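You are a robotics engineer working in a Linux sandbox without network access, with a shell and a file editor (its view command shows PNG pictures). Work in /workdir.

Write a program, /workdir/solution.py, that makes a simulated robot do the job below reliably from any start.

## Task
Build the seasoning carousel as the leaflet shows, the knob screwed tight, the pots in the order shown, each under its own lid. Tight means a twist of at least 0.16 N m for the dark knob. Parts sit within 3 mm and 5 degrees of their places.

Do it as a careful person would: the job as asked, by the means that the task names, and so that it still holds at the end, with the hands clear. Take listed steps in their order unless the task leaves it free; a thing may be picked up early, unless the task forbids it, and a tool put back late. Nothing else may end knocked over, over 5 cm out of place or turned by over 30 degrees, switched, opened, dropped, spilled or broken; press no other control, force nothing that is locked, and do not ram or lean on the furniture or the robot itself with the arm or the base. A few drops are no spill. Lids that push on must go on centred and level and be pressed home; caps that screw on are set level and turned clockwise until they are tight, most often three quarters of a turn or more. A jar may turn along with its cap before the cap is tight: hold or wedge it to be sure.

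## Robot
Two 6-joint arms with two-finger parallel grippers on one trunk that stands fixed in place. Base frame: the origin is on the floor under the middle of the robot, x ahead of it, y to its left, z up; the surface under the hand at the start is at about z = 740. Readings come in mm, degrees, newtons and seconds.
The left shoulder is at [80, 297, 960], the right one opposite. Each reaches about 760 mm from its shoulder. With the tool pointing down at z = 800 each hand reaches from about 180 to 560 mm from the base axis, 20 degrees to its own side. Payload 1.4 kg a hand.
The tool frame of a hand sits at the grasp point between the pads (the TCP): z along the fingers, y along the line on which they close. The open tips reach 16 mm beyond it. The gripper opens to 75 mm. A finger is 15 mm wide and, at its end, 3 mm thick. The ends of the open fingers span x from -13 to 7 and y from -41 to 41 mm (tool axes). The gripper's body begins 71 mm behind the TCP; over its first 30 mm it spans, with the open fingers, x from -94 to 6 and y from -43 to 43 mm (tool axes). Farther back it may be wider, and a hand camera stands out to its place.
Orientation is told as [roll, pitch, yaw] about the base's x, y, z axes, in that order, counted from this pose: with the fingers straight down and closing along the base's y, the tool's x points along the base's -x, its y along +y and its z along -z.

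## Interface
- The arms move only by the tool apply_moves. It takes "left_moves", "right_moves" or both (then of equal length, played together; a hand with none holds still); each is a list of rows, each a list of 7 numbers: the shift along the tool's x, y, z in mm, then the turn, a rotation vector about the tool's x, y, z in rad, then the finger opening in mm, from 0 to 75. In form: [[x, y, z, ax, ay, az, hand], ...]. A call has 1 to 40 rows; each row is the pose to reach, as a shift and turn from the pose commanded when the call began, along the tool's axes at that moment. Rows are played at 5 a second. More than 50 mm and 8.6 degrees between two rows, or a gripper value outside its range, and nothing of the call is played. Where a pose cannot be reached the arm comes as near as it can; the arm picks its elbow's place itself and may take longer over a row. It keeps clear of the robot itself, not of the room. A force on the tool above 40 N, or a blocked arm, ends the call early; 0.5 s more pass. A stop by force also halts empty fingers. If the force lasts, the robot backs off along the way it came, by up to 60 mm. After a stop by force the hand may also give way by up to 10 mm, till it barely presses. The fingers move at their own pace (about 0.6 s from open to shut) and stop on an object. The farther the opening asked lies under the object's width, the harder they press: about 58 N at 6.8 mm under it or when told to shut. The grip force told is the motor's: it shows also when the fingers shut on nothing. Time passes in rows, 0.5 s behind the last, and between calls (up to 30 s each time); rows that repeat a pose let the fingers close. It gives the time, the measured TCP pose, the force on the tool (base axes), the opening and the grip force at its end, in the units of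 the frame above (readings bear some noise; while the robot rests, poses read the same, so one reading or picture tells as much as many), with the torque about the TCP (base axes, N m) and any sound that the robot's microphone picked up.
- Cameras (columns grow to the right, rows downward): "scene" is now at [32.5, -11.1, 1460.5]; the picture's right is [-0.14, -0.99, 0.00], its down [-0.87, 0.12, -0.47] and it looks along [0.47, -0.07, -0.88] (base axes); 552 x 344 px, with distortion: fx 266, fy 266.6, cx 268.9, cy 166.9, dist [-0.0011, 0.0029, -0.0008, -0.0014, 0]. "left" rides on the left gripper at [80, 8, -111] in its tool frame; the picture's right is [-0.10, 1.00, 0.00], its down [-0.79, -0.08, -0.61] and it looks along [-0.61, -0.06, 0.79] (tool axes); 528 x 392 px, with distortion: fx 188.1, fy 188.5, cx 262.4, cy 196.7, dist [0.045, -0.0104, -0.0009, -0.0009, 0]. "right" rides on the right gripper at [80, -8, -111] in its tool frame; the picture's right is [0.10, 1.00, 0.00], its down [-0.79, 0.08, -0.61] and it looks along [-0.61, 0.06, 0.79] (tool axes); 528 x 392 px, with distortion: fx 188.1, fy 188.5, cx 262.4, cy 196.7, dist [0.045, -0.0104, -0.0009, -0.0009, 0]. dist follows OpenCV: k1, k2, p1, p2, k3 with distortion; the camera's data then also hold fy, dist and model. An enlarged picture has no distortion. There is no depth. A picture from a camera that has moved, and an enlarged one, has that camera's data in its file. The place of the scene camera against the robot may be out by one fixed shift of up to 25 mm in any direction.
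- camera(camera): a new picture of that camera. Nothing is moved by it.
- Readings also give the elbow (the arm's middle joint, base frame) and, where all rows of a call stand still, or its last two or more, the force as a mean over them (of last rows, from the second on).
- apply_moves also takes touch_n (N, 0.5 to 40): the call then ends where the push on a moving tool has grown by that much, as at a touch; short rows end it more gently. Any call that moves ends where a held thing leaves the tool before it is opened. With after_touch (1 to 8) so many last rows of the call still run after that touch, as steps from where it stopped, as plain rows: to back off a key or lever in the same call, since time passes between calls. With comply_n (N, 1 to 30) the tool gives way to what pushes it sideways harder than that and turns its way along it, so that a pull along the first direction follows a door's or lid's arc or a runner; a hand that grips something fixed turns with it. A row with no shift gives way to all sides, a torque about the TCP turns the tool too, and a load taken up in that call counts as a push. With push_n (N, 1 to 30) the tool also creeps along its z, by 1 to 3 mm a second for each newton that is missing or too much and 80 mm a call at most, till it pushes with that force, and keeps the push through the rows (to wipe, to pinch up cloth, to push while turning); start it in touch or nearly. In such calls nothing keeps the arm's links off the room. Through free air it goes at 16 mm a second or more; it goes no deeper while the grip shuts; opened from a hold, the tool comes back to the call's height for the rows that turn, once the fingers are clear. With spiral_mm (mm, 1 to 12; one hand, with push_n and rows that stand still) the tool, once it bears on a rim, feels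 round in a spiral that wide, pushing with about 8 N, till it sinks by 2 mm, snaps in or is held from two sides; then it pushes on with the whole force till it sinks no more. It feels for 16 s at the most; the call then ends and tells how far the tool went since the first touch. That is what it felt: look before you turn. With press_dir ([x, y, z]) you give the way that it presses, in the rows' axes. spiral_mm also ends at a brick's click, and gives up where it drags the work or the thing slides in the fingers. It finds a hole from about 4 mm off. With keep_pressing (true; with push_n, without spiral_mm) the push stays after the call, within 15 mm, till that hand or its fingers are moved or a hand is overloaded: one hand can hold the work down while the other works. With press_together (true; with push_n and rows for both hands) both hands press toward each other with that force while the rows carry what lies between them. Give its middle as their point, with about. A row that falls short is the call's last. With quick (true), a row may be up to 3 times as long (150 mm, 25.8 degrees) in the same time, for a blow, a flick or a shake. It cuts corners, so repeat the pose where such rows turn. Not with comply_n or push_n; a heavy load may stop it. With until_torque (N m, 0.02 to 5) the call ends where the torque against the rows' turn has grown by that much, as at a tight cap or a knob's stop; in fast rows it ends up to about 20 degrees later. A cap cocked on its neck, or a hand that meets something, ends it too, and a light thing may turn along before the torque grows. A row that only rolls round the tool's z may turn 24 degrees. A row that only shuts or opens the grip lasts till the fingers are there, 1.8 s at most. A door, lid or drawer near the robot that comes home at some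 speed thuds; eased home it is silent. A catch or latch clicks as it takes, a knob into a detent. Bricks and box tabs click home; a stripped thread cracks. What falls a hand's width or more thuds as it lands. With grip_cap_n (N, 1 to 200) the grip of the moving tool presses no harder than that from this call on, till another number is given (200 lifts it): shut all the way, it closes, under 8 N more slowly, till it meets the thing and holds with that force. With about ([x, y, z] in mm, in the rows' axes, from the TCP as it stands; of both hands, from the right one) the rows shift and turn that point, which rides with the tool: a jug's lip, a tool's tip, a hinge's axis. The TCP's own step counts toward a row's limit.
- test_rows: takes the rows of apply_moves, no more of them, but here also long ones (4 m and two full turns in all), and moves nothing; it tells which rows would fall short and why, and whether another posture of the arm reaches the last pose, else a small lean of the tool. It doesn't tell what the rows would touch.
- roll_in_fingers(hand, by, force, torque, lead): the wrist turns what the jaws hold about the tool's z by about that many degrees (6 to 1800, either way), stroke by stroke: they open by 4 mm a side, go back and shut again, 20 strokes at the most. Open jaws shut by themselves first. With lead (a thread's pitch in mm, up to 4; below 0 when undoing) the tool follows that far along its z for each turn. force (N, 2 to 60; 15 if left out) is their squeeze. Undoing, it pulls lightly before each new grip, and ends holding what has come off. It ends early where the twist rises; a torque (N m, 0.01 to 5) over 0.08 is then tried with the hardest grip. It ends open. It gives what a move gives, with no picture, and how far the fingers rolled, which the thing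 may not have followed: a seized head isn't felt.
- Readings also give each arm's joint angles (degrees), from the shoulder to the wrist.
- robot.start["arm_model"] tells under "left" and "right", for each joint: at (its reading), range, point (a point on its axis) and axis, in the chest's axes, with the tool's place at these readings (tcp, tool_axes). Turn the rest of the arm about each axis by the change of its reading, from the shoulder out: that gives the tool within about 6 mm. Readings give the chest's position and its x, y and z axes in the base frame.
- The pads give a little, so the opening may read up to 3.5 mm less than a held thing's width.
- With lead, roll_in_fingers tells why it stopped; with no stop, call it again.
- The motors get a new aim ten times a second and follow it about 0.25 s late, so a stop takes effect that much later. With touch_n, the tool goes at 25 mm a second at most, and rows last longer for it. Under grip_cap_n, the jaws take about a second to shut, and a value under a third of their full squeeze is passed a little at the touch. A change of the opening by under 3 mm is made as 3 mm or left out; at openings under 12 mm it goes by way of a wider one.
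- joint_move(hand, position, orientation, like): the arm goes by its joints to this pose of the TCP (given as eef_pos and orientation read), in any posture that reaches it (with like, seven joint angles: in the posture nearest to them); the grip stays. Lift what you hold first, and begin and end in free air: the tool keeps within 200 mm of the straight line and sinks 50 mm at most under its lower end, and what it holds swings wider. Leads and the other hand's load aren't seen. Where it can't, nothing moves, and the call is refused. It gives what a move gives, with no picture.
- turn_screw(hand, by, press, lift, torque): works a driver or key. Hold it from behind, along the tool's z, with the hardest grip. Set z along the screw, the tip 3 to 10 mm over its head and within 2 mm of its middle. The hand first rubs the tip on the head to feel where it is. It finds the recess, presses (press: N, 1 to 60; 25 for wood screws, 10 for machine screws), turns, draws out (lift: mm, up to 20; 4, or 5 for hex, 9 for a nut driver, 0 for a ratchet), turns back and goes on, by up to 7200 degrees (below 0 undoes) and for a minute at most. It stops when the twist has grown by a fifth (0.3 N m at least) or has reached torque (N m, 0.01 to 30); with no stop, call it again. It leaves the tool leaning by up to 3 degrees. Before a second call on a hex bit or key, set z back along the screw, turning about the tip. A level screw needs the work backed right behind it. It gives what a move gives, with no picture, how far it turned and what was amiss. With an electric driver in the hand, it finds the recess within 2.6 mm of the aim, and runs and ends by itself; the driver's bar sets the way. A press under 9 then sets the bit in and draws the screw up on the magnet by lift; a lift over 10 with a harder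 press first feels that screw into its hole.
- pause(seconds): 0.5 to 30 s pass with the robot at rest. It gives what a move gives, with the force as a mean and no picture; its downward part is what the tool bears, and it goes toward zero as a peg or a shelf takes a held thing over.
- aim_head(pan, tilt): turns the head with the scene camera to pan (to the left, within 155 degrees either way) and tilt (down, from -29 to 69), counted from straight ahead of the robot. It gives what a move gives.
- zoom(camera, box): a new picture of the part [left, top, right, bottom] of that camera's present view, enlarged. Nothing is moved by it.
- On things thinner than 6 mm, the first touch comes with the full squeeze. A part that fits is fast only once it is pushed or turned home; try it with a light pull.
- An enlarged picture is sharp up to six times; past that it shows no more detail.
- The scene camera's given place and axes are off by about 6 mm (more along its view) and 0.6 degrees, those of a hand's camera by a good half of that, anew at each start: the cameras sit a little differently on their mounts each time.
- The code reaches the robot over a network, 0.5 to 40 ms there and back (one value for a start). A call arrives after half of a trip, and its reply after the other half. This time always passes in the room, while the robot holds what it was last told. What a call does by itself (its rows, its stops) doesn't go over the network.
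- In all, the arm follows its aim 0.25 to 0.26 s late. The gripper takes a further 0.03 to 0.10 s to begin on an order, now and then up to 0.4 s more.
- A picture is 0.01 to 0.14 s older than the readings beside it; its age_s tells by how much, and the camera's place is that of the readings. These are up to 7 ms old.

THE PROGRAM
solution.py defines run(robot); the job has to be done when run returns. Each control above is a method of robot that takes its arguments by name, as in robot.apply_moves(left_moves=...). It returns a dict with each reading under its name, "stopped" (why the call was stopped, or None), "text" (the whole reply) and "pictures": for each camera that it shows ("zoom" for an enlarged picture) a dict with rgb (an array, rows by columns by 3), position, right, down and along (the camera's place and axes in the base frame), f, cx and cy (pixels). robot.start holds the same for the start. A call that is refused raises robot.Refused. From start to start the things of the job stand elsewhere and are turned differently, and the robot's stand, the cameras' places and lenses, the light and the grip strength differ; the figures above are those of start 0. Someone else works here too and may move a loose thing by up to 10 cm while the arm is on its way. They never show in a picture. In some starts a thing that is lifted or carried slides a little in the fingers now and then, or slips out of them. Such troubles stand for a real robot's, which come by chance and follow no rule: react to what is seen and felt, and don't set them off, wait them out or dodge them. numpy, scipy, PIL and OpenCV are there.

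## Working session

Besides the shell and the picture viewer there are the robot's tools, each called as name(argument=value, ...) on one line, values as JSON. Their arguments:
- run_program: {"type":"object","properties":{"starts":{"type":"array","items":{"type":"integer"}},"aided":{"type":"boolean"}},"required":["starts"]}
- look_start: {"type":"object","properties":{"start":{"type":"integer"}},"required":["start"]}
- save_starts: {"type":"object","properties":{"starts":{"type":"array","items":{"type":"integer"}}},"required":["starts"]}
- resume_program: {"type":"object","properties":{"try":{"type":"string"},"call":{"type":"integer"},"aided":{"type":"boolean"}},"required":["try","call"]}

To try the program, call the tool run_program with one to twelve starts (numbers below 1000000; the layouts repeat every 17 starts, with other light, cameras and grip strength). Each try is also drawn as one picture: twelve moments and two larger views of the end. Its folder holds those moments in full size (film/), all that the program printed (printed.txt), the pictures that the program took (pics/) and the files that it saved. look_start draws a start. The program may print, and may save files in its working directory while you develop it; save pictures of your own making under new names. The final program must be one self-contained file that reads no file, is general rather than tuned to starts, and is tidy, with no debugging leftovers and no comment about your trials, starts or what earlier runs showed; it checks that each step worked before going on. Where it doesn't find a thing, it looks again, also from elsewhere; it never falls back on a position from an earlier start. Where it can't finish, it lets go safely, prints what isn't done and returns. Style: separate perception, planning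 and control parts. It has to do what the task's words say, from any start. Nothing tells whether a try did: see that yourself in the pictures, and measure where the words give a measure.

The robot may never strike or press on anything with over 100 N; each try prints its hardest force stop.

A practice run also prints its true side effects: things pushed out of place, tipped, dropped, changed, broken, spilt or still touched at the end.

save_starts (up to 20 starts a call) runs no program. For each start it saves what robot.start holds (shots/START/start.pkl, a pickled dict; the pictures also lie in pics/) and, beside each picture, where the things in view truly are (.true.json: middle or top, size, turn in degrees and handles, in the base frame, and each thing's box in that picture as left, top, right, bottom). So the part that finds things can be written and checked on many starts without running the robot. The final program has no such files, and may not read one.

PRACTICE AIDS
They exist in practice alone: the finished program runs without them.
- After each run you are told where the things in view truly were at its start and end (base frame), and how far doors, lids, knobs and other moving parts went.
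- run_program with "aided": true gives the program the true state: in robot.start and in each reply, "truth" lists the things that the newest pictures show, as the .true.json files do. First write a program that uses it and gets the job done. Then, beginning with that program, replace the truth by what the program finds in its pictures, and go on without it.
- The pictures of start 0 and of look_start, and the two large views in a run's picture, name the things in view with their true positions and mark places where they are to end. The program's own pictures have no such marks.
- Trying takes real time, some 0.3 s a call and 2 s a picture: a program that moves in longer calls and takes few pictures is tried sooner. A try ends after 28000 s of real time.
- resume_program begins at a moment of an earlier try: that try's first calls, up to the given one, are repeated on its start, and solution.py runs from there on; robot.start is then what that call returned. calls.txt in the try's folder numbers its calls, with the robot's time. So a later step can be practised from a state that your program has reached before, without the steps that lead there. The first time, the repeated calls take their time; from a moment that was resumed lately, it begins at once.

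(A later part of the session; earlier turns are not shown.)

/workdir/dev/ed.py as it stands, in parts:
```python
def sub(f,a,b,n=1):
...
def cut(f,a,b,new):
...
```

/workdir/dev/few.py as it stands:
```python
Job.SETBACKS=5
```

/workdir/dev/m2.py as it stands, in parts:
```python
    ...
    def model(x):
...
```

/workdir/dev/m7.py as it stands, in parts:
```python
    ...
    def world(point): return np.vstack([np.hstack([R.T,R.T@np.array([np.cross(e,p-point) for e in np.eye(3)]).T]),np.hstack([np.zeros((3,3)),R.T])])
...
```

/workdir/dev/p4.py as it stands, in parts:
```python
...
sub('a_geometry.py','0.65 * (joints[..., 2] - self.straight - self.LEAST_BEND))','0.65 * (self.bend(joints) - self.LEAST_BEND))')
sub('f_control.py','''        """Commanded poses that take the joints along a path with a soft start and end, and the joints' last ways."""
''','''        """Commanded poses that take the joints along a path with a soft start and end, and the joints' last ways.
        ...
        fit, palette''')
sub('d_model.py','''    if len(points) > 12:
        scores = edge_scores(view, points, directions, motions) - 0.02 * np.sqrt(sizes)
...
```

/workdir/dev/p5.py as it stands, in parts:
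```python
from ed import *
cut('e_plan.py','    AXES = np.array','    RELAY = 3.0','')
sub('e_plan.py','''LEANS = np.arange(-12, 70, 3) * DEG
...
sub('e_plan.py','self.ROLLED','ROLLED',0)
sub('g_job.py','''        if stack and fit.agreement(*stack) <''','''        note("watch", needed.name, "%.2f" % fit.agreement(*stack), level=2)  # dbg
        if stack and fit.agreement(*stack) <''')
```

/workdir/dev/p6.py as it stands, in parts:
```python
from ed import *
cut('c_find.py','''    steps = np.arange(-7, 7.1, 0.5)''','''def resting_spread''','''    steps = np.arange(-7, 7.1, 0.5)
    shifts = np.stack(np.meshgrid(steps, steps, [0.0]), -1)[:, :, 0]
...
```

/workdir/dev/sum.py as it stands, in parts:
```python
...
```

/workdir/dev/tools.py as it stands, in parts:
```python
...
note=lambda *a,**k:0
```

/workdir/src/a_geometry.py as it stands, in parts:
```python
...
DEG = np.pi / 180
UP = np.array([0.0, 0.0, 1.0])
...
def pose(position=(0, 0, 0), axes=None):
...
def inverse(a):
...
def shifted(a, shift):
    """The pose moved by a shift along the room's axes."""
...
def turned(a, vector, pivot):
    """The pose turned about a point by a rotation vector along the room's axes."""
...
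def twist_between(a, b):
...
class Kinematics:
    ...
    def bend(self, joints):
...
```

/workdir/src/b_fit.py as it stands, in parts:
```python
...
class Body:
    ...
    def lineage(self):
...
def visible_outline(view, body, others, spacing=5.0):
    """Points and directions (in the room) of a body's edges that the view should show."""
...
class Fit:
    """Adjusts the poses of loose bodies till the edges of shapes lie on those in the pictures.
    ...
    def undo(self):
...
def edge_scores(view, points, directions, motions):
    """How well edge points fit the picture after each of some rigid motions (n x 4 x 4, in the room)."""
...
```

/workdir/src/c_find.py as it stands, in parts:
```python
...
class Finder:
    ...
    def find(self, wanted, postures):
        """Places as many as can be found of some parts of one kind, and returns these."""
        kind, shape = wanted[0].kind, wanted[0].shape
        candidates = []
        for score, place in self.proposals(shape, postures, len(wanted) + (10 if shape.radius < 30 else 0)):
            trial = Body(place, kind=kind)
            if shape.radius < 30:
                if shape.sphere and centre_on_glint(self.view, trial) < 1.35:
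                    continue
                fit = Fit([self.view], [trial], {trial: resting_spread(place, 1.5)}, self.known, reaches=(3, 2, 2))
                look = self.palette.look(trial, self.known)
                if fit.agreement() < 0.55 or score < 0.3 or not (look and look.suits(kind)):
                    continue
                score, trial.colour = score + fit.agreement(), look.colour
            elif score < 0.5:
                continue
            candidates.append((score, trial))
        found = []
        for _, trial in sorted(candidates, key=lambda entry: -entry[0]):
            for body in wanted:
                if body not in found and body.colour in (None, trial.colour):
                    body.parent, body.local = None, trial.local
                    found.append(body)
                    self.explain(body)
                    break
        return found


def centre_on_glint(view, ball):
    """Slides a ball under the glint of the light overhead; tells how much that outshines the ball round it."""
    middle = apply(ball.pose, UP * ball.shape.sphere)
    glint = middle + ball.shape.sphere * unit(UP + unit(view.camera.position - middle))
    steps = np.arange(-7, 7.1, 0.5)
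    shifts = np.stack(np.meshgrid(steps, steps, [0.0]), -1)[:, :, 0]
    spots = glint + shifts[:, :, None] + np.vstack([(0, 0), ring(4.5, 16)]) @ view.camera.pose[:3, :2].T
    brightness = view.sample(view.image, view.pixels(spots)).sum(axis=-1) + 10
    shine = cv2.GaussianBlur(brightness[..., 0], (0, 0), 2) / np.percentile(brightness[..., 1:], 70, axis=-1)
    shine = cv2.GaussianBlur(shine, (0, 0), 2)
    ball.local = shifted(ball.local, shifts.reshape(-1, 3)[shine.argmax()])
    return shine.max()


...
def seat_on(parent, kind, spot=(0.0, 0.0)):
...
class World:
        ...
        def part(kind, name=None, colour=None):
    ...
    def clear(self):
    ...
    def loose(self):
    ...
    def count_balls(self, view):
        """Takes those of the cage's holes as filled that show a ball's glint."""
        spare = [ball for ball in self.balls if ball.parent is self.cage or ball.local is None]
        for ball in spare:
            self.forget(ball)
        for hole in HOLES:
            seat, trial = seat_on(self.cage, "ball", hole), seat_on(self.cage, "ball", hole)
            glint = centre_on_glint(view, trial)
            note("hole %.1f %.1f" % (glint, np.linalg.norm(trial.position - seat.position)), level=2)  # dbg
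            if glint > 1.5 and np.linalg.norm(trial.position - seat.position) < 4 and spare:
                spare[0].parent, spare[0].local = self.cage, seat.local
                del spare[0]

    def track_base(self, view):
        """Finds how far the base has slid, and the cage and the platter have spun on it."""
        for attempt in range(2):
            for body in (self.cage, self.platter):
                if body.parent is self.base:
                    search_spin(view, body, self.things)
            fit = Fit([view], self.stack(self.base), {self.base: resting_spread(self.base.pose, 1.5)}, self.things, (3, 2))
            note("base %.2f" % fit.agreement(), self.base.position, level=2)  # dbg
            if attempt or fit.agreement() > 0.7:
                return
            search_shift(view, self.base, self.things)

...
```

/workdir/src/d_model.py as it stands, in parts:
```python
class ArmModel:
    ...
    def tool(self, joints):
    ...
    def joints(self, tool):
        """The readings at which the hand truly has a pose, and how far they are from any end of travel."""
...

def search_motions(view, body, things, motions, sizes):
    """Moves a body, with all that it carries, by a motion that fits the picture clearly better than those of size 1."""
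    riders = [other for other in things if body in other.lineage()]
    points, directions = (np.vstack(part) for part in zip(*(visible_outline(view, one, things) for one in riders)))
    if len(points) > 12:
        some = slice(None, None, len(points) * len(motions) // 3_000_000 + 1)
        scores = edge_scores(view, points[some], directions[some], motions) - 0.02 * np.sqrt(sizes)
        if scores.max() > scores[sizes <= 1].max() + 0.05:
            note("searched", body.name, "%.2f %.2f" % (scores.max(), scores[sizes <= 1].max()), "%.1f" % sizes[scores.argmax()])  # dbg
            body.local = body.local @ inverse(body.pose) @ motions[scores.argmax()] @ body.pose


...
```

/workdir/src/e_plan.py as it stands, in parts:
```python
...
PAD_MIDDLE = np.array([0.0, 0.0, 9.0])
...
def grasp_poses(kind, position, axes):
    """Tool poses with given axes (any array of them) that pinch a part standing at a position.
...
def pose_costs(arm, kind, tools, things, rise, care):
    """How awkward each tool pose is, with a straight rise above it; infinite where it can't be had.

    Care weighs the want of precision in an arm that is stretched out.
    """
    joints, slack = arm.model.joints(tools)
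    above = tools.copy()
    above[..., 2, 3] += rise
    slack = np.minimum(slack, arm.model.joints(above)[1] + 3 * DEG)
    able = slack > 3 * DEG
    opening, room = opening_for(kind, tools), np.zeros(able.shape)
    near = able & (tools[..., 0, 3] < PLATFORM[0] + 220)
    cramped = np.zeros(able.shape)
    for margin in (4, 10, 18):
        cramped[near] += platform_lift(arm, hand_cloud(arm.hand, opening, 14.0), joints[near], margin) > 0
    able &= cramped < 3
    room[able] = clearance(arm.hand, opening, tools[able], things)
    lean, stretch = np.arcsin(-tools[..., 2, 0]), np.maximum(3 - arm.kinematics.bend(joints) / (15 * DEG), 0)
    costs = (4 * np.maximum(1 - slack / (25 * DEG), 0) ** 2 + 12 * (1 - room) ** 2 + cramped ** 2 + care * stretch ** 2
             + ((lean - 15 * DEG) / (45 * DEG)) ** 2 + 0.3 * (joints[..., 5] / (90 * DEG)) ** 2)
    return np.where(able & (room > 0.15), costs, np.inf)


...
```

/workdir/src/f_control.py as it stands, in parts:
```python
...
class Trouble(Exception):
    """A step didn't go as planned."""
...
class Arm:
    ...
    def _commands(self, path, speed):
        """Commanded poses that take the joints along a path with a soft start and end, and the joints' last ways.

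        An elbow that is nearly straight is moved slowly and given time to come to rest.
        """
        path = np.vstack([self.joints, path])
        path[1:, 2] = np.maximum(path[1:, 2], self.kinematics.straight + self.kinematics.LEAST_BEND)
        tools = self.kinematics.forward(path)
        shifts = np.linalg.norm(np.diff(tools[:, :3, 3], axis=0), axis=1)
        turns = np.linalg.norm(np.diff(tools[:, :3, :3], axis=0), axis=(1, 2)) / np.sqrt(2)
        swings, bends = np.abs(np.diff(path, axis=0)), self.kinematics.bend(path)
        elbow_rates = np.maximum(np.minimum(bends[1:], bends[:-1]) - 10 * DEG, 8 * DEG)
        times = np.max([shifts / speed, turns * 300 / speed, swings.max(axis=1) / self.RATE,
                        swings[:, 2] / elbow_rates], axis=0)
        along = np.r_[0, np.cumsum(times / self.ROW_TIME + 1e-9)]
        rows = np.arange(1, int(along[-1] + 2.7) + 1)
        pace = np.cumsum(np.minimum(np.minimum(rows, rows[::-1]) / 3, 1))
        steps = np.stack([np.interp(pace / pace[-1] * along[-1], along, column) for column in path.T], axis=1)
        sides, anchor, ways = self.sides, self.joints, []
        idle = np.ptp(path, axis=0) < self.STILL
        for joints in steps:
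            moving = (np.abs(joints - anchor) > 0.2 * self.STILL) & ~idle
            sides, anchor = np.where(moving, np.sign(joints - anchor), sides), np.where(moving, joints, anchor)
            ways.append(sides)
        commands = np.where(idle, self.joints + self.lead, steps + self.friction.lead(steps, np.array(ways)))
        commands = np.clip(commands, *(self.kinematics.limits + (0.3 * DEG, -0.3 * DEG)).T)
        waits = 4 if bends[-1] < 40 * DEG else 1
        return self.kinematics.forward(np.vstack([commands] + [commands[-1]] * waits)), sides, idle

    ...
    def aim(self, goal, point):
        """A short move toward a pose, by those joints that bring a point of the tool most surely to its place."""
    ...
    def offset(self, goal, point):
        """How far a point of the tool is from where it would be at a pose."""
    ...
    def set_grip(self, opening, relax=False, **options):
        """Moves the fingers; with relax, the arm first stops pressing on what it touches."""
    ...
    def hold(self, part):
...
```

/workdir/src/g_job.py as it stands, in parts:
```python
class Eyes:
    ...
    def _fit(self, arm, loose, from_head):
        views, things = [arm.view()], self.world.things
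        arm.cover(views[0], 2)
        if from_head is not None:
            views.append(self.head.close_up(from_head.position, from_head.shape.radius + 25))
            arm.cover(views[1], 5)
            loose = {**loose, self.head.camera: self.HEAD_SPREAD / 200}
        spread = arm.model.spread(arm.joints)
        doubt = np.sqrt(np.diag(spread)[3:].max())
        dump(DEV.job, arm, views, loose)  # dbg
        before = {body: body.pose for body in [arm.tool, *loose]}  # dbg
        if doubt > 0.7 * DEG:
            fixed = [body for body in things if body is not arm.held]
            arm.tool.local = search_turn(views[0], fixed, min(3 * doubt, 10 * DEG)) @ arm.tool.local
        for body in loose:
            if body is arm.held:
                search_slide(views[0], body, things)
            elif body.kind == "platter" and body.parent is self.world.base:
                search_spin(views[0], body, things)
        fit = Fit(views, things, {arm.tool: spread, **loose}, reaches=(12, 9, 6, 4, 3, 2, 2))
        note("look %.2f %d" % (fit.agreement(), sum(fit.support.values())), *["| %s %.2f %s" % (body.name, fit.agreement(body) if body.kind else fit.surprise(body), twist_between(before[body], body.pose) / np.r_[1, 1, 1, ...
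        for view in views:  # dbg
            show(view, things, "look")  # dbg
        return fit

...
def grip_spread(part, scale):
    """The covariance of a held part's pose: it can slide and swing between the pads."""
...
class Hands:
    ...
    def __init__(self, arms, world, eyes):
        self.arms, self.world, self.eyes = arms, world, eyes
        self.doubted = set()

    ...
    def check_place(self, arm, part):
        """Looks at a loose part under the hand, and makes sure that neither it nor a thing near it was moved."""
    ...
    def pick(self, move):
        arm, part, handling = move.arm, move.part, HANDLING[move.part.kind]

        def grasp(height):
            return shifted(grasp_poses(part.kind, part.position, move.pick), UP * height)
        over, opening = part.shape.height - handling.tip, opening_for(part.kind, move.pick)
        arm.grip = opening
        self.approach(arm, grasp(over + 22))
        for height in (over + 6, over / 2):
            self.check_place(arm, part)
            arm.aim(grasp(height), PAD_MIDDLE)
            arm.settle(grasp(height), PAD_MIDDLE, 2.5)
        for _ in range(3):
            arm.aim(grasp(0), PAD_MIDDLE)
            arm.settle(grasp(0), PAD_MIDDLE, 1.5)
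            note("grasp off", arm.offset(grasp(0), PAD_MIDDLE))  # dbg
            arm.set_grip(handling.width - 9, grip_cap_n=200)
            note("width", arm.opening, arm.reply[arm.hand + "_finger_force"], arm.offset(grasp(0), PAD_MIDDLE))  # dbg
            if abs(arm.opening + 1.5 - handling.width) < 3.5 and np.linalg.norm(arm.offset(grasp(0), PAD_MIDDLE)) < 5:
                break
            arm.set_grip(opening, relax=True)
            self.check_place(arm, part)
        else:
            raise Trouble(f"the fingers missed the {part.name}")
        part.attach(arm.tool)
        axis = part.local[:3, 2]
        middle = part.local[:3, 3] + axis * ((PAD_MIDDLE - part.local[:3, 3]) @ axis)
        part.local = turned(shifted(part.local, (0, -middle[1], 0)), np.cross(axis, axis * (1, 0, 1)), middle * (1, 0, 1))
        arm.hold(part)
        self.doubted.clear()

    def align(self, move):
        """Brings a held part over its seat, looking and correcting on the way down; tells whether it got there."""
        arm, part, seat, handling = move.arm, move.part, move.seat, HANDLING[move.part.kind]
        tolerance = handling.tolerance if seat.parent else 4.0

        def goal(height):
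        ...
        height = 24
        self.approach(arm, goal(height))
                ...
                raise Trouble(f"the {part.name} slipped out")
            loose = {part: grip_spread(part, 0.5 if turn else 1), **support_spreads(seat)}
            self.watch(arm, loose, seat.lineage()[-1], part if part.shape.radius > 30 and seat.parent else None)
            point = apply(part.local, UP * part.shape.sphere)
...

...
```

```bash
cd /workdir; cp -r src src_bak_1700; cat > dev/p7.py <<'EOF'
from ed import *
# 1 glints
sub('c_find.py','centre_on_glint(self.view, trial) < 1.35','centre_on_glint(self.view, trial) < GLINT')
sub('c_find.py','''            seat, trial = seat_on(self.cage, "ball", hole), seat_on(self.cage, "ball", hole)
            glint = centre_on_glint(view, trial)
            note("hole %.1f %.1f" % (glint, np.linalg.norm(trial.position - seat.position)), level=2)  # dbg
            if glint > 1.5 and np.linalg.norm(trial.position - seat.position) < 4 and spare:
                spare[0].parent, spare[0].local = self.cage, seat.local
                del spare[0]
''','''            note("hole %.2f" % centre_on_glint(view, seat_on(self.cage, "ball", hole)), level=2)  # dbg
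            if spare and centre_on_glint(view, seat_on(self.cage, "ball", hole)) > GLINT:
                ball = spare.pop(0)
                ball.parent, ball.local = self.cage, seat_on(self.cage, "ball", hole).local
''')
sub('c_find.py','''def centre_on_glint(view, ball):''','''GLINT = 1.22  # a steel ball's glint outshines the ball by more than this


def centre_on_glint(view, ball):''')
# 2 elbow clamp
sub('f_control.py','''        path[1:, 2] = np.maximum(path[1:, 2], self.kinematics.straight + self.kinematics.LEAST_BEND)
''','''        wanting = np.maximum(self.kinematics.LEAST_BEND - self.kinematics.bend(path[1:]), 0)
        path[1:, 1:4] += np.outer(wanting, (-0.5, 1.0, -0.5))
''')
sub('g_job.py','''            self.check_place(arm, part)
            arm.aim(grasp(height), PAD_MIDDLE)
''','''            look_at_part()
            arm.aim(grasp(height), PAD_MIDDLE)
''')
sub('g_job.py','''            return shifted(grasp_poses(part.kind, part.position, move.pick), UP * height)
''','''            return shifted(grasp_poses(part.kind, part.position, move.pick), UP * height)

        def look_at_part():
            self.check_place(arm, part)
            if arm.model.joints(grasp(0))[1] < 0:
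                raise Trouble(f"the {part.name} lies farther out than it seemed")
''')
# 3 re-grip
sub('g_job.py','''np.linalg.norm(arm.offset(grasp(0), PAD_MIDDLE)) < 5:
                break
            arm.set_grip(opening, relax=True)
            self.check_place(arm, part)
''','''np.linalg.norm(arm.offset(grasp(0), PAD_MIDDLE)) < 9:
                break
            arm.set_grip(opening, relax=True)
            look_at_part()
''')
sub('g_job.py','''            arm.set_grip(handling.width - 9, grip_cap_n=200)
''','''            before = arm.tool.pose
            arm.set_grip(handling.width - 9, grip_cap_n=200)
''')
sub('g_job.py','''        arm.hold(part)
        self.doubted.clear()
''','''        arm.hold(part)
        self.grip_doubt = max(np.linalg.norm(arm.offset(before, PAD_MIDDLE)[[0, 1, 2]]) / 2.5, 1.0)
        self.doubted.clear()
'''.replace('[[0, 1, 2]]',''))
sub('g_job.py','self.doubted = set()','self.doubted, self.grip_doubt = set(), 1.0')
sub('g_job.py','grip_spread(part, 0.5 if turn else 1)','grip_spread(part, 0.5 if turn else self.grip_doubt)')
# 4 care
sub('e_plan.py','''    slack = np.minimum(slack, arm.model.joints(above)[1] + 3 * DEG)
''','''    risen, risen_slack = arm.model.joints(above)
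    slack = np.minimum(slack, risen_slack + 3 * DEG)
''')
sub('e_plan.py','''    lean, stretch = np.arcsin(-tools[..., 2, 0]), np.maximum(3 - arm.kinematics.bend(joints) / (15 * DEG), 0)
''','''    bend = np.minimum(arm.kinematics.bend(joints), arm.kinematics.bend(risen))
    lean, stretch = np.arcsin(-tools[..., 2, 0]), np.maximum(48 * DEG - bend, 0) / (12 * DEG)
''')
# 5 both cameras on the held part
sub('g_job.py','part if part.shape.radius > 30 and seat.parent else None)','part if seat.parent and not part.shape.sphere else None)')
sub('g_job.py','''        for body in loose:
            if body is arm.held:
                search_slide(views[0], body, things)
            elif body.kind == "platter" and body.parent is self.world.base:
                search_spin(views[0], body, things)
        fit = Fit(views, things, {arm.tool: spread, **loose}, reaches=(12, 9, 6, 4, 3, 2, 2))
''','''        platter = self.world.platter
        if platter in loose and platter.parent is self.world.base:
            search_spin(views[:1], platter, things)
        fit = fit_with_slide(views, things, {arm.tool: spread, **loose}, arm.held)
''')
cut('d_model.py','def search_motions',None,'''def search_motions(views, body, things, motions, sizes):
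    """Moves a body, with all that it carries, by a motion that fits the pictures clearly better than those of size 1.

    Tells whether there was one.
    """
    riders, totals, count = [other for other in things if body in other.lineage()], 0.0, 0
    for view in views:
        points, directions = (np.vstack(part) for part in zip(*(visible_outline(view, one, things) for one in riders)))
        if len(points):
            some = slice(None, None, len(points) * len(motions) // 3_000_000 + 1)
            totals, count = totals + len(points) * edge_scores(view, points[some], directions[some], motions), count + len(points)
    scores = totals / max(count, 1) - 0.02 * np.sqrt(sizes)
    better = count > 12 and scores.max() > scores[sizes <= 1].max() + 0.05
    if better:
        note("searched", body.name, "%.2f %.2f" % (scores.max(), scores[sizes <= 1].max()), "%.1f" % sizes[scores.argmax()])  # dbg
        body.local = body.local @ inverse(body.pose) @ motions[scores.argmax()] @ body.pose
    return better


def search_spin(views, body, things):
    """Finds how far the cage or the platter has spun on the bush."""
    turns = np.linspace(-0.5, 0.5, 61) * body.shape.period
    motions = np.array([turned(np.eye(4), UP * turn, body.position) for turn in turns])
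    return search_motions(views, body, things, motions, np.abs(turns) / (3 * DEG))


def search_shift(views, body, things):
    """Finds how far a thing was pushed over the table."""
    steps = np.arange(-130.0, 131.0, 2.0)
    shifts = np.array(list(itertools.product(steps, steps, [0.0])))
    return search_motions(views, body, things, np.array([pose(s) for s in shifts]), np.linalg.norm(shifts, axis=1) / 3)


def search_slide(views, part, things):
    """Finds how far a held part has slid down between the pads."""
    steps = np.arange(-14.0, 15.0)
    shifts = np.array(list(itertools.product(steps, [0.0], steps))) @ part.parent.pose[:3, :3].T
    shifts = shifts[np.linalg.norm(shifts[:, :2], axis=1) < 3 - 0.4 * shifts[:, 2]]
    return search_motions(views, part, things, np.array([pose(s) for s in shifts]), np.linalg.norm(shifts, axis=1) / 2.5)


def fit_with_slide(views, things, loose, held):
    """A fit that also tries whether a held part has slid, and takes that only if more of its edges then agree."""
    def fitted():
        return Fit(views, things, loose, reaches=(12, 9, 6, 4, 3, 2, 2))
    fit = fitted()
    if held not in loose:
        return fit
    places = {body: body.local for body in loose}
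    held.local = fit.start[fit.loose.index(held)]
    if search_slide(views, held, things):
        slid = held.local
        fit.undo()
        held.local = slid
        other = fitted()
        note("slide", "%.0f %.0f of %d" % (fit.support.get(held, 0), other.support.get(held, 0), other.samples.get(held, 0)), twist_between(places[held], held.local)[:3])  # dbg
        if other.support.get(held, 0) > 1.05 * fit.support.get(held, 0) + 4:
            return other
    for body, local in places.items():
        body.local = local
    return fit
''')
sub('c_find.py','search_spin(view, body, self.things)','search_spin([view], body, self.things)')
sub('c_find.py','search_shift(view, self.base, self.things)','search_shift([view], self.base, self.things)')
EOF
cd dev && python p7.py && cd .. && python build.py extra=dev/few.py && cat dev/tools.py dev/hk.py; grep -h "searched" runs/03[01]*/log.txt runs/026*/log.txt | head -40
```

```text
2278 lines
import pickle,json,sys,time,glob,os
exec(''.join(open(f).read() for f in sorted(glob.glob('/workdir/src/*.py'))))
np.set_printoptions(precision=2,suppress=True,linewidth=200)
def cam_pose(p): return pose(p['position'],np.c_[p['right'],p['down'],p['along']])
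def read_pose(r,h):
    a,b,c=np.radians(r[h+'_orientation'])
    return pose(r[h+'_eef_pos'],rotation([0,0,c])@rotation([0,b,0])@rotation([a,0,0])@TOOL_DOWN)
def load(run):
    st,log=pickle.load(open(f'runs/{run}/log.pkl','rb'))
    out=[];last=st
    for n,k,r in log:
        if 'time_s' in r: last=r
        for c,p in r['pictures'].items(): out.append((k.get('camera',c),c,p,last))
    return st,out
def draw(v,bodies,scale=1.5,gamma=0.6,spacing=2.5):
    im=(255*(v.image/255.)**gamma).astype(np.uint8)[...,::-1].copy()
    im[v.covered>0,0]=np.minimum(im[v.covered>0,0].astype(int)+50,255)
    im=cv2.resize(im,None,fx=scale,fy=scale,interpolation=cv2.INTER_CUBIC)
    for b in bodies:
        P,_=visible_outline(v,b,bodies,spacing)
        for x,y in v.pixels(P): cv2.circle(im,(int(((x+.5)*scale-.5)*16),int(((y+.5)*scale-.5)*16)),11,(255,0,255),-1,cv2.LINE_AA,4)
    return im
def mosaic(ims,cols,out):
    h=max(i.shape[0] for i in ims);w=max(i.shape[1] for i in ims)
    ims=[np.pad(i,((0,h-i.shape[0]),(0,w-i.shape[1]),(0,0))) for i in ims]
    while len(ims)%cols: ims.append(np.zeros_like(ims[0]))
    cv2.imwrite(out,np.vstack([np.hstack(ims[i:i+cols]) for i in range(0,len(ims),cols)]))
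OB2=[('bush',391.8,19.8,0),('cage',686.5,155.3,18.1),('platter',740.4,-167,-89.3),('base',555.1,-50,0),('knob',683.7,290.8,0)]+[('ball',x,y,0) for x,y in((352,83),(358,231),(457,107),(548,117),(401,229),(449,415),(481,348),(614,295))]+[('pot',x,y,0) for x,y in((600,-344),(698,-484),(340,-307),(560,-213))]+[('lid',x,y,0) for x,y in((425,-205),(546,-542),(492,-333),(447,-475))]
def map2(): return [Body(upright((x,y,740),a*DEG),kind=k,name=k) for k,x,y,a in OB2]
def survey_run(s): return glob.glob(f'/workdir/runs/01[12]_start{s}')[0].split('/')[-1]
def survey_data(s):
    st,log=pickle.load(open(f'/workdir/runs/{survey_run(s)}/log.pkl','rb'))
    tiles=[r['pictures']['zoom'] for n,k,r in log if n=='zoom' and k['camera']=='scene']
    truth={}
    for n,k,r in log:
        for t in r.get('truth',[]): truth[(t['name'],tuple(t['centre']))]=t
    return st,log,tiles,list(truth.values())
note=lambda *a,**k:0
from tools import *
import types
exec(open('/workdir/dev/hooks.py').read().split('_run=run')[0])
class R0: t=0
DEV.robot=R0();DEV.log=sys.stdout
def undump(f):
    o=unpack(open(f,'rb').read())
    for v in o[2]: v.image=v.image.astype(np.float32)
    return o
 518  822.4 searched green pot 0.40 0.31 1.8
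 525  829.8 searched green pot 0.80 0.55 2.2
 622  950.4 searched green lid 0.64 0.59 1.8
 547  914.0 searched blue pot 0.86 0.79 1.4
  88  154.7 searched cage 0.55 0.46 2.0
 679 1041.7 searched yellow lid 0.63 0.55 1.4
 602  963.8 searched green lid 0.49 0.37 4.0
  90  142.6 searched cage 0.59 0.42 1.4
```

```bash
cd /workdir; export OMP_NUM_THREADS=1; (python dev/t16.py 17 18 19 20 21 22 23 24 25 > /tmp/a.txt 2>&1 &) ; python dev/t16.py 26 27 28 29 30 31 32 33 > /tmp/b.txt 2>&1; sleep 30; cat /tmp/a.txt /tmp/b.txt | sed 's/ball ball/ball/g' | cut -c1-700
```

```text
17 base [505.  50.]:  20s
18 base [505.  -0.]:  ball 6 l c4.1 0/51>-70/42 b24>52 | red lid l c3.0 -40/57>-20/57 b33>76 | 34s
19 base [555. -50.]:  ball 3 l c3.2 0/27>-40/15 b53>92 R | platter r c3.7 30/57>29/57 b31>95 | 22s
20 base [ 505. -100.]:  ball 8 l c4.2 -20/51>-40/15 b39>96 R | 25s
21 base [505.  50.]:  23s
22 base [505.  -0.]:  23s
23 base [ 505. -200.]:  cage r c3.5 30/48>10/48 b27>114 | ball 2 l c9.1 7/54r-27>-50/15 b31>96 R | 25s
24 base [ 505. -200.]:  ball 3 l c3.1 -10/27>-50/15 b51>79 R | green lid r c11.3 40/60>20/60 b31>108 | 25s
25 base [505.  -0.]:  20s
26 base [505.   0.]:  23s
27 base [ 505. -200.]:  ball 3 l c3.5 -20/45>-50/15 b50>79 R | red lid r c3.4 -10/0>60/0 b133>58 R | 26s
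28 base [505.  -0.]:  bush l c4.7 -30/66>-30/66 b29>107 | 24s
29 base [505.   0.]:  knob l c6.3 -50/57>-30/57 b19>99 | 26s
30 base [505. 200.]:  ball 8 l c3.2 100/0>-10/21 b74>59 | green lid r c3.2 10/18>40/18 b51>75 R | 29s
31 base [ 505. -100.]:  cage l c5.2 -40/54>-40/54 b22>77 | 20s
32 base [505. 100.]:  red lid l c7.4 -10/33>-50/33 b34>93 R | 23s
33 base [505. 200.]:  ball 8 l c9.0 -42/57r36>-10/21 b24>59 | red lid l c3.0 -30/57>-20/57 b34>105 | 26s
```

run_program(starts=[92,55,56,49,57,65])

```text
start 92: the program ran to its end; ended at 1144 s after 768 calls; force stops 1, the hardest at 40 N; side effects: none; picture: runs/034_start92/film.png
truly, at the start (base frame, mm): brass bush middle [272.0, -105.0, 766.0], turned 92.0 degrees; ball cage middle [699.0, 86.0, 752.0], turned 174.0 degrees; steel ball middle [610.0, 205.0, 750.0], turned -132.0 degrees; steel ball middle [481.0, 216.0, 750.0], turned -163.0 degrees; steel ball middle [646.0, -255.0, 750.0], turned -178.0 degrees; steel ball middle [305.0, 173.0, 750.0], turned 164.0 degrees; steel ball middle [303.0, 32.0, 750.0], turned 149.0 degrees; steel ball middle [403.0, -65.0, 750.0], turned 153.0 degrees; steel ball middle [353.0, 235.0, 750.0], turned 60.0 degrees; steel ball middle [332.0, 81.0, 750.0], turned -8.0 degrees; gold platter middle [639.0, -432.0, 756.0], turned 172.0 degrees; red pot middle [550.0, -615.0, 761.0], turned 52.0 degrees; red lid middle [638.0, -58.0, 754.0], turned -36.0 degrees; green pot middle [319.0, -169.0, 761.0], turned 36.0 degrees; green lid middle [733.0, -142.0, 754.0], turned -71.0 degrees; blue pot middle [382.0, -338.0, 761.0], turned -54.0 degrees
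truly, at the end (base frame, mm): ball cage middle [505.0, -201.0, 768.0], turned 157.0 degrees; steel ball middle [559.0, -179.0, 762.0], turned 157.0 degrees; steel ball middle [451.0, -222.0, 762.0], turned 127.0 degrees; steel ball middle [451.0, -178.0, 762.0], turned -11.0 degrees; gold platter middle [505.0, -201.0, 788.0], turned 172.0 degrees; red pot middle [546.0, -253.0, 799.0], turned 74.0 degrees; red lid middle [546.0, -254.0, 827.0], turned -48.0 degrees; green pot middle [558.0, -160.0, 799.0], turned 8.0 degrees; green lid middle [558.0, -161.0, 827.0], turned -40.0 degrees; blue pot middle [466.0, -149.0, 799.0], turned -14.0 degrees; blue lid middle [466.0, -149.0, 827.0], turned 67.0 degrees; yellow pot middle [454.0, -240.0, 799.0], turned -94.0 degrees; yellow lid middle [454.0, -240.0, 827.0], turned 23.0 degrees; dark knob middle [505.0, -201.0, 824.0], turned 71.0 degrees
The carousel is built.
calls 768 pics 277 cpu 160

start 55: the program ran to its end; ended at 1076 s after 751 calls; force stops 0; side effects: none; picture: runs/034_start55/film.png
truly, at the start (base frame, mm): brass bush middle [447.0, 481.0, 766.0], turned -116.0 degrees; ball cage middle [641.0, 279.0, 752.0], turned -122.0 degrees; steel ball middle [261.0, 205.0, 750.0], turned 121.0 degrees; steel ball middle [574.0, 414.0, 750.0], turned -59.0 degrees; steel ball middle [393.0, 276.0, 750.0], turned 5.0 degrees; steel ball middle [333.0, 395.0, 750.0], turned -112.0 degrees; steel ball middle [393.0, 203.0, 750.0], turned 105.0 degrees; steel ball middle [543.0, 503.0, 750.0], turned -125.0 degrees; steel ball middle [345.0, 115.0, 750.0], turned -136.0 degrees; steel ball middle [500.0, 208.0, 750.0], turned -110.0 degrees; gold platter middle [690.0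, -98.0, 756.0], turned -90.0 degrees; red pot middle [510.0, -319.0, 761.0], turned -143.0 degrees; red lid middle [235.0, -178.0, 754.0], turned 23.0 degrees; green pot middle [650.0, -252.0, 761.0], turned -162.0 degrees; green lid middle [459.0, -118.0, 754.0], turned 39.0 degrees; blue pot middle [374.0, -435.0, 761.0], turned -107.0 degrees
truly, at the end (base frame, mm): gold platter middle [505.0, 50.0, 788.0], turned -89.0 degrees; red pot middle [553.0, 5.0, 799.0], turned -108.0 degrees; red lid middle [553.0, 4.0, 827.0], turned -47.0 degrees; green pot middle [552.0, 98.0, 799.0], turned -77.0 degrees; green lid middle [553.0, 98.0, 827.0], turned 69.0 degrees; blue pot middle [457.0, 95.0, 799.0], turned -47.0 degrees; blue lid middle [457.0, 94.0, 827.0], turned 63.0 degrees; yellow pot middle [460.0, 2.0, 799.0], turned -100.0 degrees; yellow lid middle [460.0, 2.0, 827.0], turned -135.0 degrees; dark knob middle [505.0, 50.0, 824.0], turned 62.0 degrees
The carousel is built.
calls 751 pics 259 cpu 142

start 56: the program ran to its end; ended at 1125 s after 808 calls; force stops 0; side effects: none; picture: runs/034_start56/film.png
truly, at the start (base frame, mm): brass bush middle [301.0, -21.0, 766.0], turned -10.0 degrees; ball cage middle [673.0, 118.0, 752.0], turned -81.0 degrees; steel ball middle [521.0, 466.0, 750.0], turned -1.0 degrees; steel ball middle [269.0, 285.0, 750.0], turned 5.0 degrees; steel ball middle [546.0, 190.0, 750.0], turned -111.0 degrees; steel ball middle [416.0, 115.0, 750.0], turned 130.0 degrees; steel ball middle [481.0, 424.0, 750.0], turned 26.0 degrees; steel ball middle [669.0, 319.0, 750.0], turned 156.0 degrees; steel ball middle [353.0, -22.0, 750.0], turned 107.0 degrees; steel ball middle [282.0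, 97.0, 750.0], turned 78.0 degrees; gold platter middle [685.0, -150.0, 756.0], turned -90.0 degrees; red pot middle [578.0, -344.0, 761.0], turned -123.0 degrees; red lid middle [455.0, -212.0, 754.0], turned -168.0 degrees; green pot middle [490.0, 154.0, 761.0], turned -101.0 degrees; green lid middle [724.0, -305.0, 754.0], turned 10.0 degrees; blue pot middle [531.0, -172.0, 761.0], turned -122.0 degrees
truly, at the end (base frame, mm): gold platter middle [505.0, 0.0, 788.0], turned -85.0 degrees; red pot middle [556.0, -42.0, 799.0], turned -85.0 degrees; red lid middle [556.0, -42.0, 827.0], turned -149.0 degrees; green pot middle [548.0, 50.0, 799.0], turned -119.0 degrees; green lid middle [548.0, 51.0, 827.0], turned 49.0 degrees; blue pot middle [455.0, 42.0, 799.0], turned -101.0 degrees; blue lid middle [456.0, 43.0, 827.0], turned 151.0 degrees; yellow pot middle [463.0, -50.0, 799.0], turned -77.0 degrees; yellow lid middle [463.0, -50.0, 827.0], turned -64.0 degrees; dark knob middle [505.0, 0.0, 824.0], turned -50.0 degrees
The carousel is built.
calls 808 pics 260 cpu 140

start 49: the program ran to its end; ended at 1008 s after 649 calls; force stops 0; side effects: none; picture: runs/034_start49/film.png
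truly, at the start (base frame, mm): brass bush middle [459.0, -52.0, 766.0], turned 163.0 degrees; ball cage middle [700.0, 311.0, 752.0], turned 15.0 degrees; steel ball middle [330.0, 358.0, 750.0], turned -156.0 degrees; steel ball middle [499.0, 553.0, 750.0], turned 1.0 degrees; steel ball middle [325.0, 17.0, 750.0], turned -84.0 degrees; steel ball middle [378.0, 203.0, 750.0], turned 0.0 degrees; steel ball middle [271.0, 302.0, 750.0], turned 30.0 degrees; steel ball middle [620.0, 460.0, 750.0], turned -29.0 degrees; steel ball middle [364.0, 153.0, 750.0], turned 75.0 degrees; steel ball middle [390.0, -24.0, 750.0], turned 43.0 degrees; gold platter middle [685.0, -50.0, 756.0], turned -90.0 degrees; red pot middle [324.0, -374.0, 761.0], turned 4.0 degrees; red lid middle [640.0, 114.0, 754.0], turned 96.0 degrees; green pot middle [521.0, -54.0, 761.0], turned 101.0 degrees; green lid middle [486.0, -239.0, 754.0], turned -173.0 degrees; blue pot middle [323.0, -156.0, 761.0], turned -4.0 degrees
truly, at the end (base frame, mm): gold platter middle [506.0, 99.0, 788.0], turned -90.0 degrees; red pot middle [552.0, 53.0, 799.0], turned 102.0 degrees; red lid middle [640.0, 114.0, 754.0], turned 96.0 degrees; green pot middle [552.0, 146.0, 799.0], turned 101.0 degrees; green lid middle [486.0, -239.0, 754.0], turned -173.0 degrees; blue pot middle [460.0, 146.0, 799.0], turned 37.0 degrees; blue lid middle [481.0, -145.0, 754.0], turned 148.0 degrees; yellow pot middle [459.0, 53.0, 799.0], turned 59.0 degrees; yellow lid middle [642.0, -391.0, 754.0], turned 168.0 degrees; dark knob middle [505.0, 100.0, 824.0], turned -151.0 degrees
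Gave up: the red lid isn't where it was. Not done: red lid, green lid, yellow lid, blue lid.
calls 649 pics 246 cpu 144

start 57: the program ran to its end; ended at 1034 s after 699 calls; force stops 0; side effects: none; picture: runs/034_start57/film.png
truly, at the start (base frame, mm): brass bush middle [347.0, -181.0, 766.0], turned 19.0 degrees; ball cage middle [674.0, -15.0, 752.0], turned -96.0 degrees; steel ball middle [733.0, 113.0, 750.0], turned 116.0 degrees; steel ball middle [450.0, -79.0, 750.0], turned 95.0 degrees; steel ball middle [559.0, 111.0, 750.0], turned -56.0 degrees; steel ball middle [313.0, 34.0, 750.0], turned 12.0 degrees; steel ball middle [561.0, 36.0, 750.0], turned 28.0 degrees; steel ball middle [518.0, 215.0, 750.0], turned 62.0 degrees; steel ball middle [570.0, 159.0, 750.0], turned 9.0 degrees; steel ball middle [534.0, -49.0, 750.0], turned -152.0 degrees; gold platter middle [687.0, -334.0, 756.0], turned -90.0 degrees; red pot middle [244.0, -589.0, 761.0], turned -101.0 degrees; red lid middle [485.0, -660.0, 754.0], turned 2.0 degrees; green pot middle [307.0, -105.0, 761.0], turned 6.0 degrees; green lid middle [352.0, -279.0, 754.0], turned 37.0 degrees; blue pot middle [273.0, -469.0, 761.0], turned -163.0 degrees
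truly, at the end (base frame, mm): ball cage middle [505.0, -200.0, 768.0], turned -105.0 degrees; steel ball middle [561.0, -215.0, 762.0], turned 86.0 degrees; steel ball middle [476.0, -150.0, 762.0], turned 92.0 degrees; steel ball middle [455.0, -229.0, 762.0], turned -30.0 degrees; steel ball middle [449.0, -185.0, 762.0], turned 4.0 degrees; steel ball middle [490.0, -257.0, 762.0], turned 174.0 degrees; gold platter middle [506.0, -200.0, 788.0], turned -96.0 degrees; red pot middle [548.0, -251.0, 799.0], turned -70.0 degrees; red lid middle [548.0, -251.0, 827.0], turned 37.0 degrees; green pot middle [557.0, -158.0, 799.0], turned -41.0 degrees; green lid middle [558.0, -157.0, 827.0], turned 25.0 degrees; blue pot middle [464.0, -150.0, 799.0], turned -64.0 degrees; blue lid middle [464.0, -150.0, 827.0], turned -163.0 degrees; yellow pot middle [455.0, -241.0, 799.0], turned 109.0 degrees; yellow lid middle [456.0, -241.0, 827.0], turned -129.0 degrees; dark knob middle [505.0, -200.0, 824.0], turned 51.0 degrees
The carousel is built.
calls 699 pics 245 cpu 140

start 65: the program ran to its end; ended at 1075 s after 729 calls; force stops 0; side effects: none; picture: runs/034_start65/film.png
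truly, at the start (base frame, mm): brass bush middle [689.0, -75.0, 766.0], turned -156.0 degrees; ball cage middle [709.0, 55.0, 752.0], turned 172.0 degrees; steel ball middle [408.0, 42.0, 750.0], turned -104.0 degrees; steel ball middle [347.0, -41.0, 750.0], turned 172.0 degrees; steel ball middle [336.0, -152.0, 750.0], turned 45.0 degrees; steel ball middle [368.0, 170.0, 750.0], turned -51.0 degrees; steel ball middle [604.0, 239.0, 750.0], turned 151.0 degrees; steel ball middle [576.0, 38.0, 750.0], turned 131.0 degrees; steel ball middle [481.0, 371.0, 750.0], turned 37.0 degrees; steel ball middle [558.0, 117.0, 750.0], turned 5.0 degrees; gold platter middle [685.0, -250.0, 756.0], turned -90.0 degrees; red pot middle [289.0, -224.0, 761.0], turned -83.0 degrees; red lid middle [512.0, -230.0, 754.0], turned -165.0 degrees; green pot middle [459.0, -429.0, 761.0], turned -31.0 degrees; green lid middle [385.0, -550.0, 754.0], turned -16.0 degrees; blue pot middle [260.0, -342.0, 761.0], turned -31.0 degrees
truly, at the end (base frame, mm): brass bush middle [506.0, -100.0, 778.0], turned -157.0 degrees; ball cage middle [505.0, -101.0, 768.0], turned 174.0 degrees; steel ball middle [469.0, -56.0, 762.0], turned -106.0 degrees; steel ball middle [461.0, -138.0, 762.0], turned 168.0 degrees; steel ball middle [500.0, -159.0, 762.0], turned 28.0 degrees; steel ball middle [542.0, -146.0, 762.0], turned -91.0 degrees; steel ball middle [550.0, -64.0, 762.0], turned 130.0 degrees; steel ball middle [564.0, -107.0, 762.0], turned 126.0 degrees; steel ball middle [448.0, -95.0, 762.0], turned -17.0 degrees; steel ball middle [511.0, -43.0, 762.0], turned -8.0 degrees; gold platter middle [506.0, -100.0, 788.0], turned -92.0 degrees; red pot middle [551.0, -149.0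, 799.0], turned -146.0 degrees; red lid middle [552.0, -150.0, 827.0], turned 134.0 degrees; green pot middle [555.0, -55.0, 799.0], turned 10.0 degrees; green lid middle [556.0, -55.0, 827.0], turned 56.0 degrees; blue pot middle [462.0, -52.0, 799.0], turned 103.0 degrees
The carousel is built.
calls 729 pics 252 cpu 148
```

```bash
cd /workdir; python dev/sum.py 034; grep -h "slide " runs/034*/log.txt | head -30
```

```text
== 034_start49  648 1000.5 Gave up: the red lid isn't where it was. Not done: red lid, green lid, yellow lid, blue lid. | calls 649 pics 246 cpu 144
    458  738.1 knob z 0.2 2 ['inf', '0.47', '0.37'] 21
    573  883.0 MOVE red lid left cost 6.0 -10/30 -50/30 [650.9  107.75 740.  ] -> [374. -60. 740.]
    575  893.9 TROUBLE the red lid isn't where it was < red lid left
    586  901.0 MOVE red lid left cost 6.0 -10/30 -50/30 [650.79 107.71 740.  ] -> [374. -60. 740.]
    590  914.2 TROUBLE the red lid isn't where it was < red lid left
    601  922.2 MOVE red lid left cost 6.0 -10/30 -50/30 [650.73 107.7  740.  ] -> [374. -60. 740.]
    603  933.7 TROUBLE the red lid isn't where it was < red lid left
    614  942.3 MOVE red lid left cost 6.0 -10/30 -50/30 [650.62 107.68 740.  ] -> [374. -60. 740.]
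    618  956.2 TROUBLE the red lid isn't where it was < red lid left
    629  964.1 MOVE red lid left cost 6.0 -10/30 -50/30 [650.56 107.64 740.  ] -> [374. -60. 740.]
    633  977.5 TROUBLE the red lid isn't where it was < red lid left
    644  985.9 MOVE red lid left cost 6.0 -10/30 -50/30 [650.5  107.62 740.  ] -> [374. -60. 740.]
    648 1000.5 TROUBLE the red lid isn't where it was < red lid left
== 034_start55  751 1075.8 The carousel is built. | calls 751 pics 259 cpu 142
    456  733.2 knob z 0.6 2 ['0.41', '0.54', '0.45'] 23
    486  770.7 TROUBLE the green pot isn't home < green pot right
== 034_start56  808 1124.6 The carousel is built. | calls 808 pics 260 cpu 140
    545  843.7 knob z -0.7 2 ['0.51', '0.34', '0.28'] 34
    658  971.0 lower to -2.0: 6.2 [1.59 1.34] [-2.0, -1.8, 5.9] yellow pot right
== 034_start57  699 1033.6 The carousel is built. | calls 699 pics 245 cpu 140
     38   78.8 TROUBLE the bush isn't where it was < bush right
     49   83.2 survey, lost ['bush'] missing []
     83  119.5 MOVE cage right cost 4.8 20/48 10/48 [686.66 -21.19 740.  ] -> [ 515.37 -203.86  756.64]
    243  356.6 MOVE ball 1 left cost 10.1 -52/43 -50/15 [747.26 105.8  740.  ] -> [360. -30. 740.]
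    473  785.1 knob z -0.1 2 ['0.56', '0.51', '0.59'] 19
== 034_start65  729 1074.7 The carousel is built. | calls 729 pics 252 cpu 148
     14    5.1 survey, missing ['ball 8'] 
     52  100.2 lower to 48.0: 52.4 [1.1  1.53] [-0.6, -1.2, 3.4] bush right
     68  109.0 survey, lost ['ball 8'] missing []
    222  349.2 TROUBLE the ball 8 isn't where it was < ball 8 left
    233  354.7 survey, lost ['ball 8'] missing []
    482  800.7 knob z -0.3 2 ['inf', '0.41', '0.48'] 22
== 034_start92  768 1144.1 The carousel is built. | calls 768 pics 277 cpu 160
     72  113.8 MOVE cage left cost 9.3 -20/54 -50/54 [705.63  81.95 740.  ] -> [ 510.25 -202.81  756.83]
     88  154.2 TROUBLE the left arm was held up on its way < cage left
    110  174.6 MOVE cage left cost 11.1 -20/57 -40/57 [694.42  85.92 740.  ] -> [ 510.1  -203.21  756.83]
    518  858.8 knob z 1.7 2 ['0.50', '0.57', '0.43'] 19
    598  948.3 TROUBLE the yellow pot isn't where it was < yellow pot right
    609  951.6 survey, lost ['yellow pot'] missing []
    645  987.5 MOVE green lid right cost 5.4 50/57 10/57 [ 738.2 -145.2  740. ] -> [ 562.26 -161.1   812.4 ]
    651 1006.5 SOUND ['stops so far: 1, the hardest at 40 N'] < green lid right
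    651 1006.5 stopped stopped in row 6 (right hand): the force on the tool passed its limit at 40 N (the readings are from after the stop); the commande < green lid right
    652 1007.3 SOUND ['stops so far: 1, the hardest at 40 N'] < green lid right
    652 1007.3 TROUBLE the right arm was stopped (stopped in row 6 (right hand): the force on the tool passed its limit at 40 N (the readings are from af < green lid right
    653 1015.7 SOUND ['stops so far: 1, the hardest at 40 N'] < green lid right
    663 1015.7 MOVE green lid right cost 5.9 -20/57 10/57 [ 740.76 -142.37  740.  ] -> [ 562.25 -161.08  812.4 ]
    664 1027.7 SOUND ['stops so far: 1, the hardest at 40 N'] < green lid right
    666 1030.1 SOUND ['stops so far: 1, the hardest at 40 N'] < green lid right
    668 1032.5 SOUND ['stops so far: 1, the hardest at 40 N'] < green lid right
    669 1034.4 SOUND ['stops so far: 1, the hardest at 40 N'] < green lid right
    670 1036.1 SOUND ['stops so far: 1, the hardest at 40 N'] < green lid right
    671 1041.1 SOUND ['stops so far: 1, the hardest at 40 N'] < green lid right
    674 1043.5 SOUND ['stops so far: 1, the hardest at 40 N'] < green lid right
    677 1045.9 SOUND ['stops so far: 1, the hardest at 40 N'] < green lid right
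    678 1047.2 SOUND ['stops so far: 1, the hardest at 40 N'] < green lid right
    679 1049.2 SOUND ['stops so far: 1, the hardest at 40 N'] < green lid right
    680 1049.9 SOUND ['stops so far: 1, the hardest at 40 N'] < green lid right
    681 1051.0 SOUND ['stops so far: 1, the hardest at 40 N'] < green lid right
    682 1052.6 SOUND ['stops so far: 1, the hardest at 40 N'] < green lid right
    685 1056.0 SOUND ['stops so far: 1, the hardest at 40 N'] < red lid right
    687 1057.9 SOUND ['stops so far: 1, the hardest at 40 N'] < red lid right
    689 1059.5 SOUND ['stops so far: 1, the hardest at 40 N'] < red lid right
    690 1060.8 SOUND ['stops so far: 1, the hardest at 40 N'] < red lid right
    691 1061.9 SOUND ['stops so far: 1, the hardest at 40 N'] < red lid right
    692 1065.5 SOUND ['stops so far: 1, the hardest at 40 N'] < red lid right
    695 1067.7 SOUND ['stops so far: 1, the hardest at 40 N'] < red lid right
    696 1069.0 SOUND ['stops so far: 1, the hardest at 40 N'] < red lid right
    697 1070.2 SOUND ['stops so far: 1, the hardest at 40 N'] < red lid right
    700 1072.1 SOUND ['stops so far: 1, the hardest at 40 N'] < red lid right
    701 1073.3 SOUND ['stops so far: 1, the hardest at 40 N'] < red lid right
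    702 1074.5 SOUND ['stops so far: 1, the hardest at 40 N'] < red lid right
    705 1076.8 SOUND ['stops so far: 1, the hardest at 40 N'] < red lid right
    706 1078.3 SOUND ['stops so far: 1, the hardest at 40 N'] < red lid right
    707 1080.2 SOUND ['stops so far: 1, the hardest at 40 N'] < red lid right
    708 1081.0 SOUND ['stops so far: 1, the hardest at 40 N'] < red lid right
    709 1082.1 SOUND ['stops so far: 1, the hardest at 40 N'] < red lid right
    710 1083.6 SOUND ['stops so far: 1, the hardest at 40 N'] < red lid right
    713 1088.5 SOUND ['stops so far: 1, the hardest at 40 N'] < blue lid right
    715 1090.7 SOUND ['stops so far: 1, the hardest at 40 N'] < blue lid right
    717 1092.5 SOUND ['stops so far: 1, the hardest at 40 N'] < blue lid right
    718 1093.8 SOUND ['stops so far: 1, the hardest at 40 N'] < blue lid right
    719 1094.9 SOUND ['stops so far: 1, the hardest at 40 N'] < blue lid right
    720 1098.7 SOUND ['stops so far: 1, the hardest at 40 N'] < blue lid right
    723 1101.0 SOUND ['stops so far: 1, the hardest at 40 N'] < blue lid right
    724 1102.1 SOUND ['stops so far: 1, the hardest at 40 N'] < blue lid right
    725 1103.2 SOUND ['stops so far: 1, the hardest at 40 N'] < blue lid right
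    728 1105.4 SOUND ['stops so far: 1, the hardest at 40 N'] < blue lid right
    729 1106.9 SOUND ['stops so far: 1, the hardest at 40 N'] < blue lid right
    730 1108.8 SOUND ['stops so far: 1, the hardest at 40 N'] < blue lid right
    731 1109.6 SOUND ['stops so far: 1, the hardest at 40 N'] < blue lid right
    732 1110.7 SOUND ['stops so far: 1, the hardest at 40 N'] < blue lid right
    733 1112.2 SOUND ['stops so far: 1, the hardest at 40 N'] < blue lid right
    736 1117.1 SOUND ['stops so far: 1, the hardest at 40 N'] < yellow lid right
    738 1118.8 SOUND ['stops so far: 1, the hardest at 40 N'] < yellow lid right
    740 1120.4 SOUND ['stops so far: 1, the hardest at 40 N'] < yellow lid right
    741 1121.7 SOUND ['stops so far: 1, the hardest at 40 N'] < yellow lid right
    742 1122.8 SOUND ['stops so far: 1, the hardest at 40 N'] < yellow lid right
    743 1126.8 SOUND ['stops so far: 1, the hardest at 40 N'] < yellow lid right
    746 1129.3 SOUND ['stops so far: 1, the hardest at 40 N'] < yellow lid right
    747 1130.4 SOUND ['stops so far: 1, the hardest at 40 N'] < yellow lid right
    750 1132.8 SOUND ['stops so far: 1, the hardest at 40 N'] < yellow lid right
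    751 1134.3 SOUND ['stops so far: 1, the hardest at 40 N'] < yellow lid right
    752 1136.2 SOUND ['stops so far: 1, the hardest at 40 N'] < yellow lid right
    753 1136.9 SOUND ['stops so far: 1, the hardest at 40 N'] < yellow lid right
    754 1138.1 SOUND ['stops so far: 1, the hardest at 40 N'] < yellow lid right
    755 1139.6 SOUND ['stops so far: 1, the hardest at 40 N'] < yellow lid right
    758 1144.1 SOUND ['stops so far: 1, the hardest at 40 N'] < yellow lid right
 690 1012.2 slide 60 62 of 64 [-0.03  0.06  1.15]
 120  196.8 slide 223 251 of 323 [ 0.07  0.05 -0.09]
 385  559.1 slide 51 49 of 58 [ 0.65  0.18 -1.23]
```

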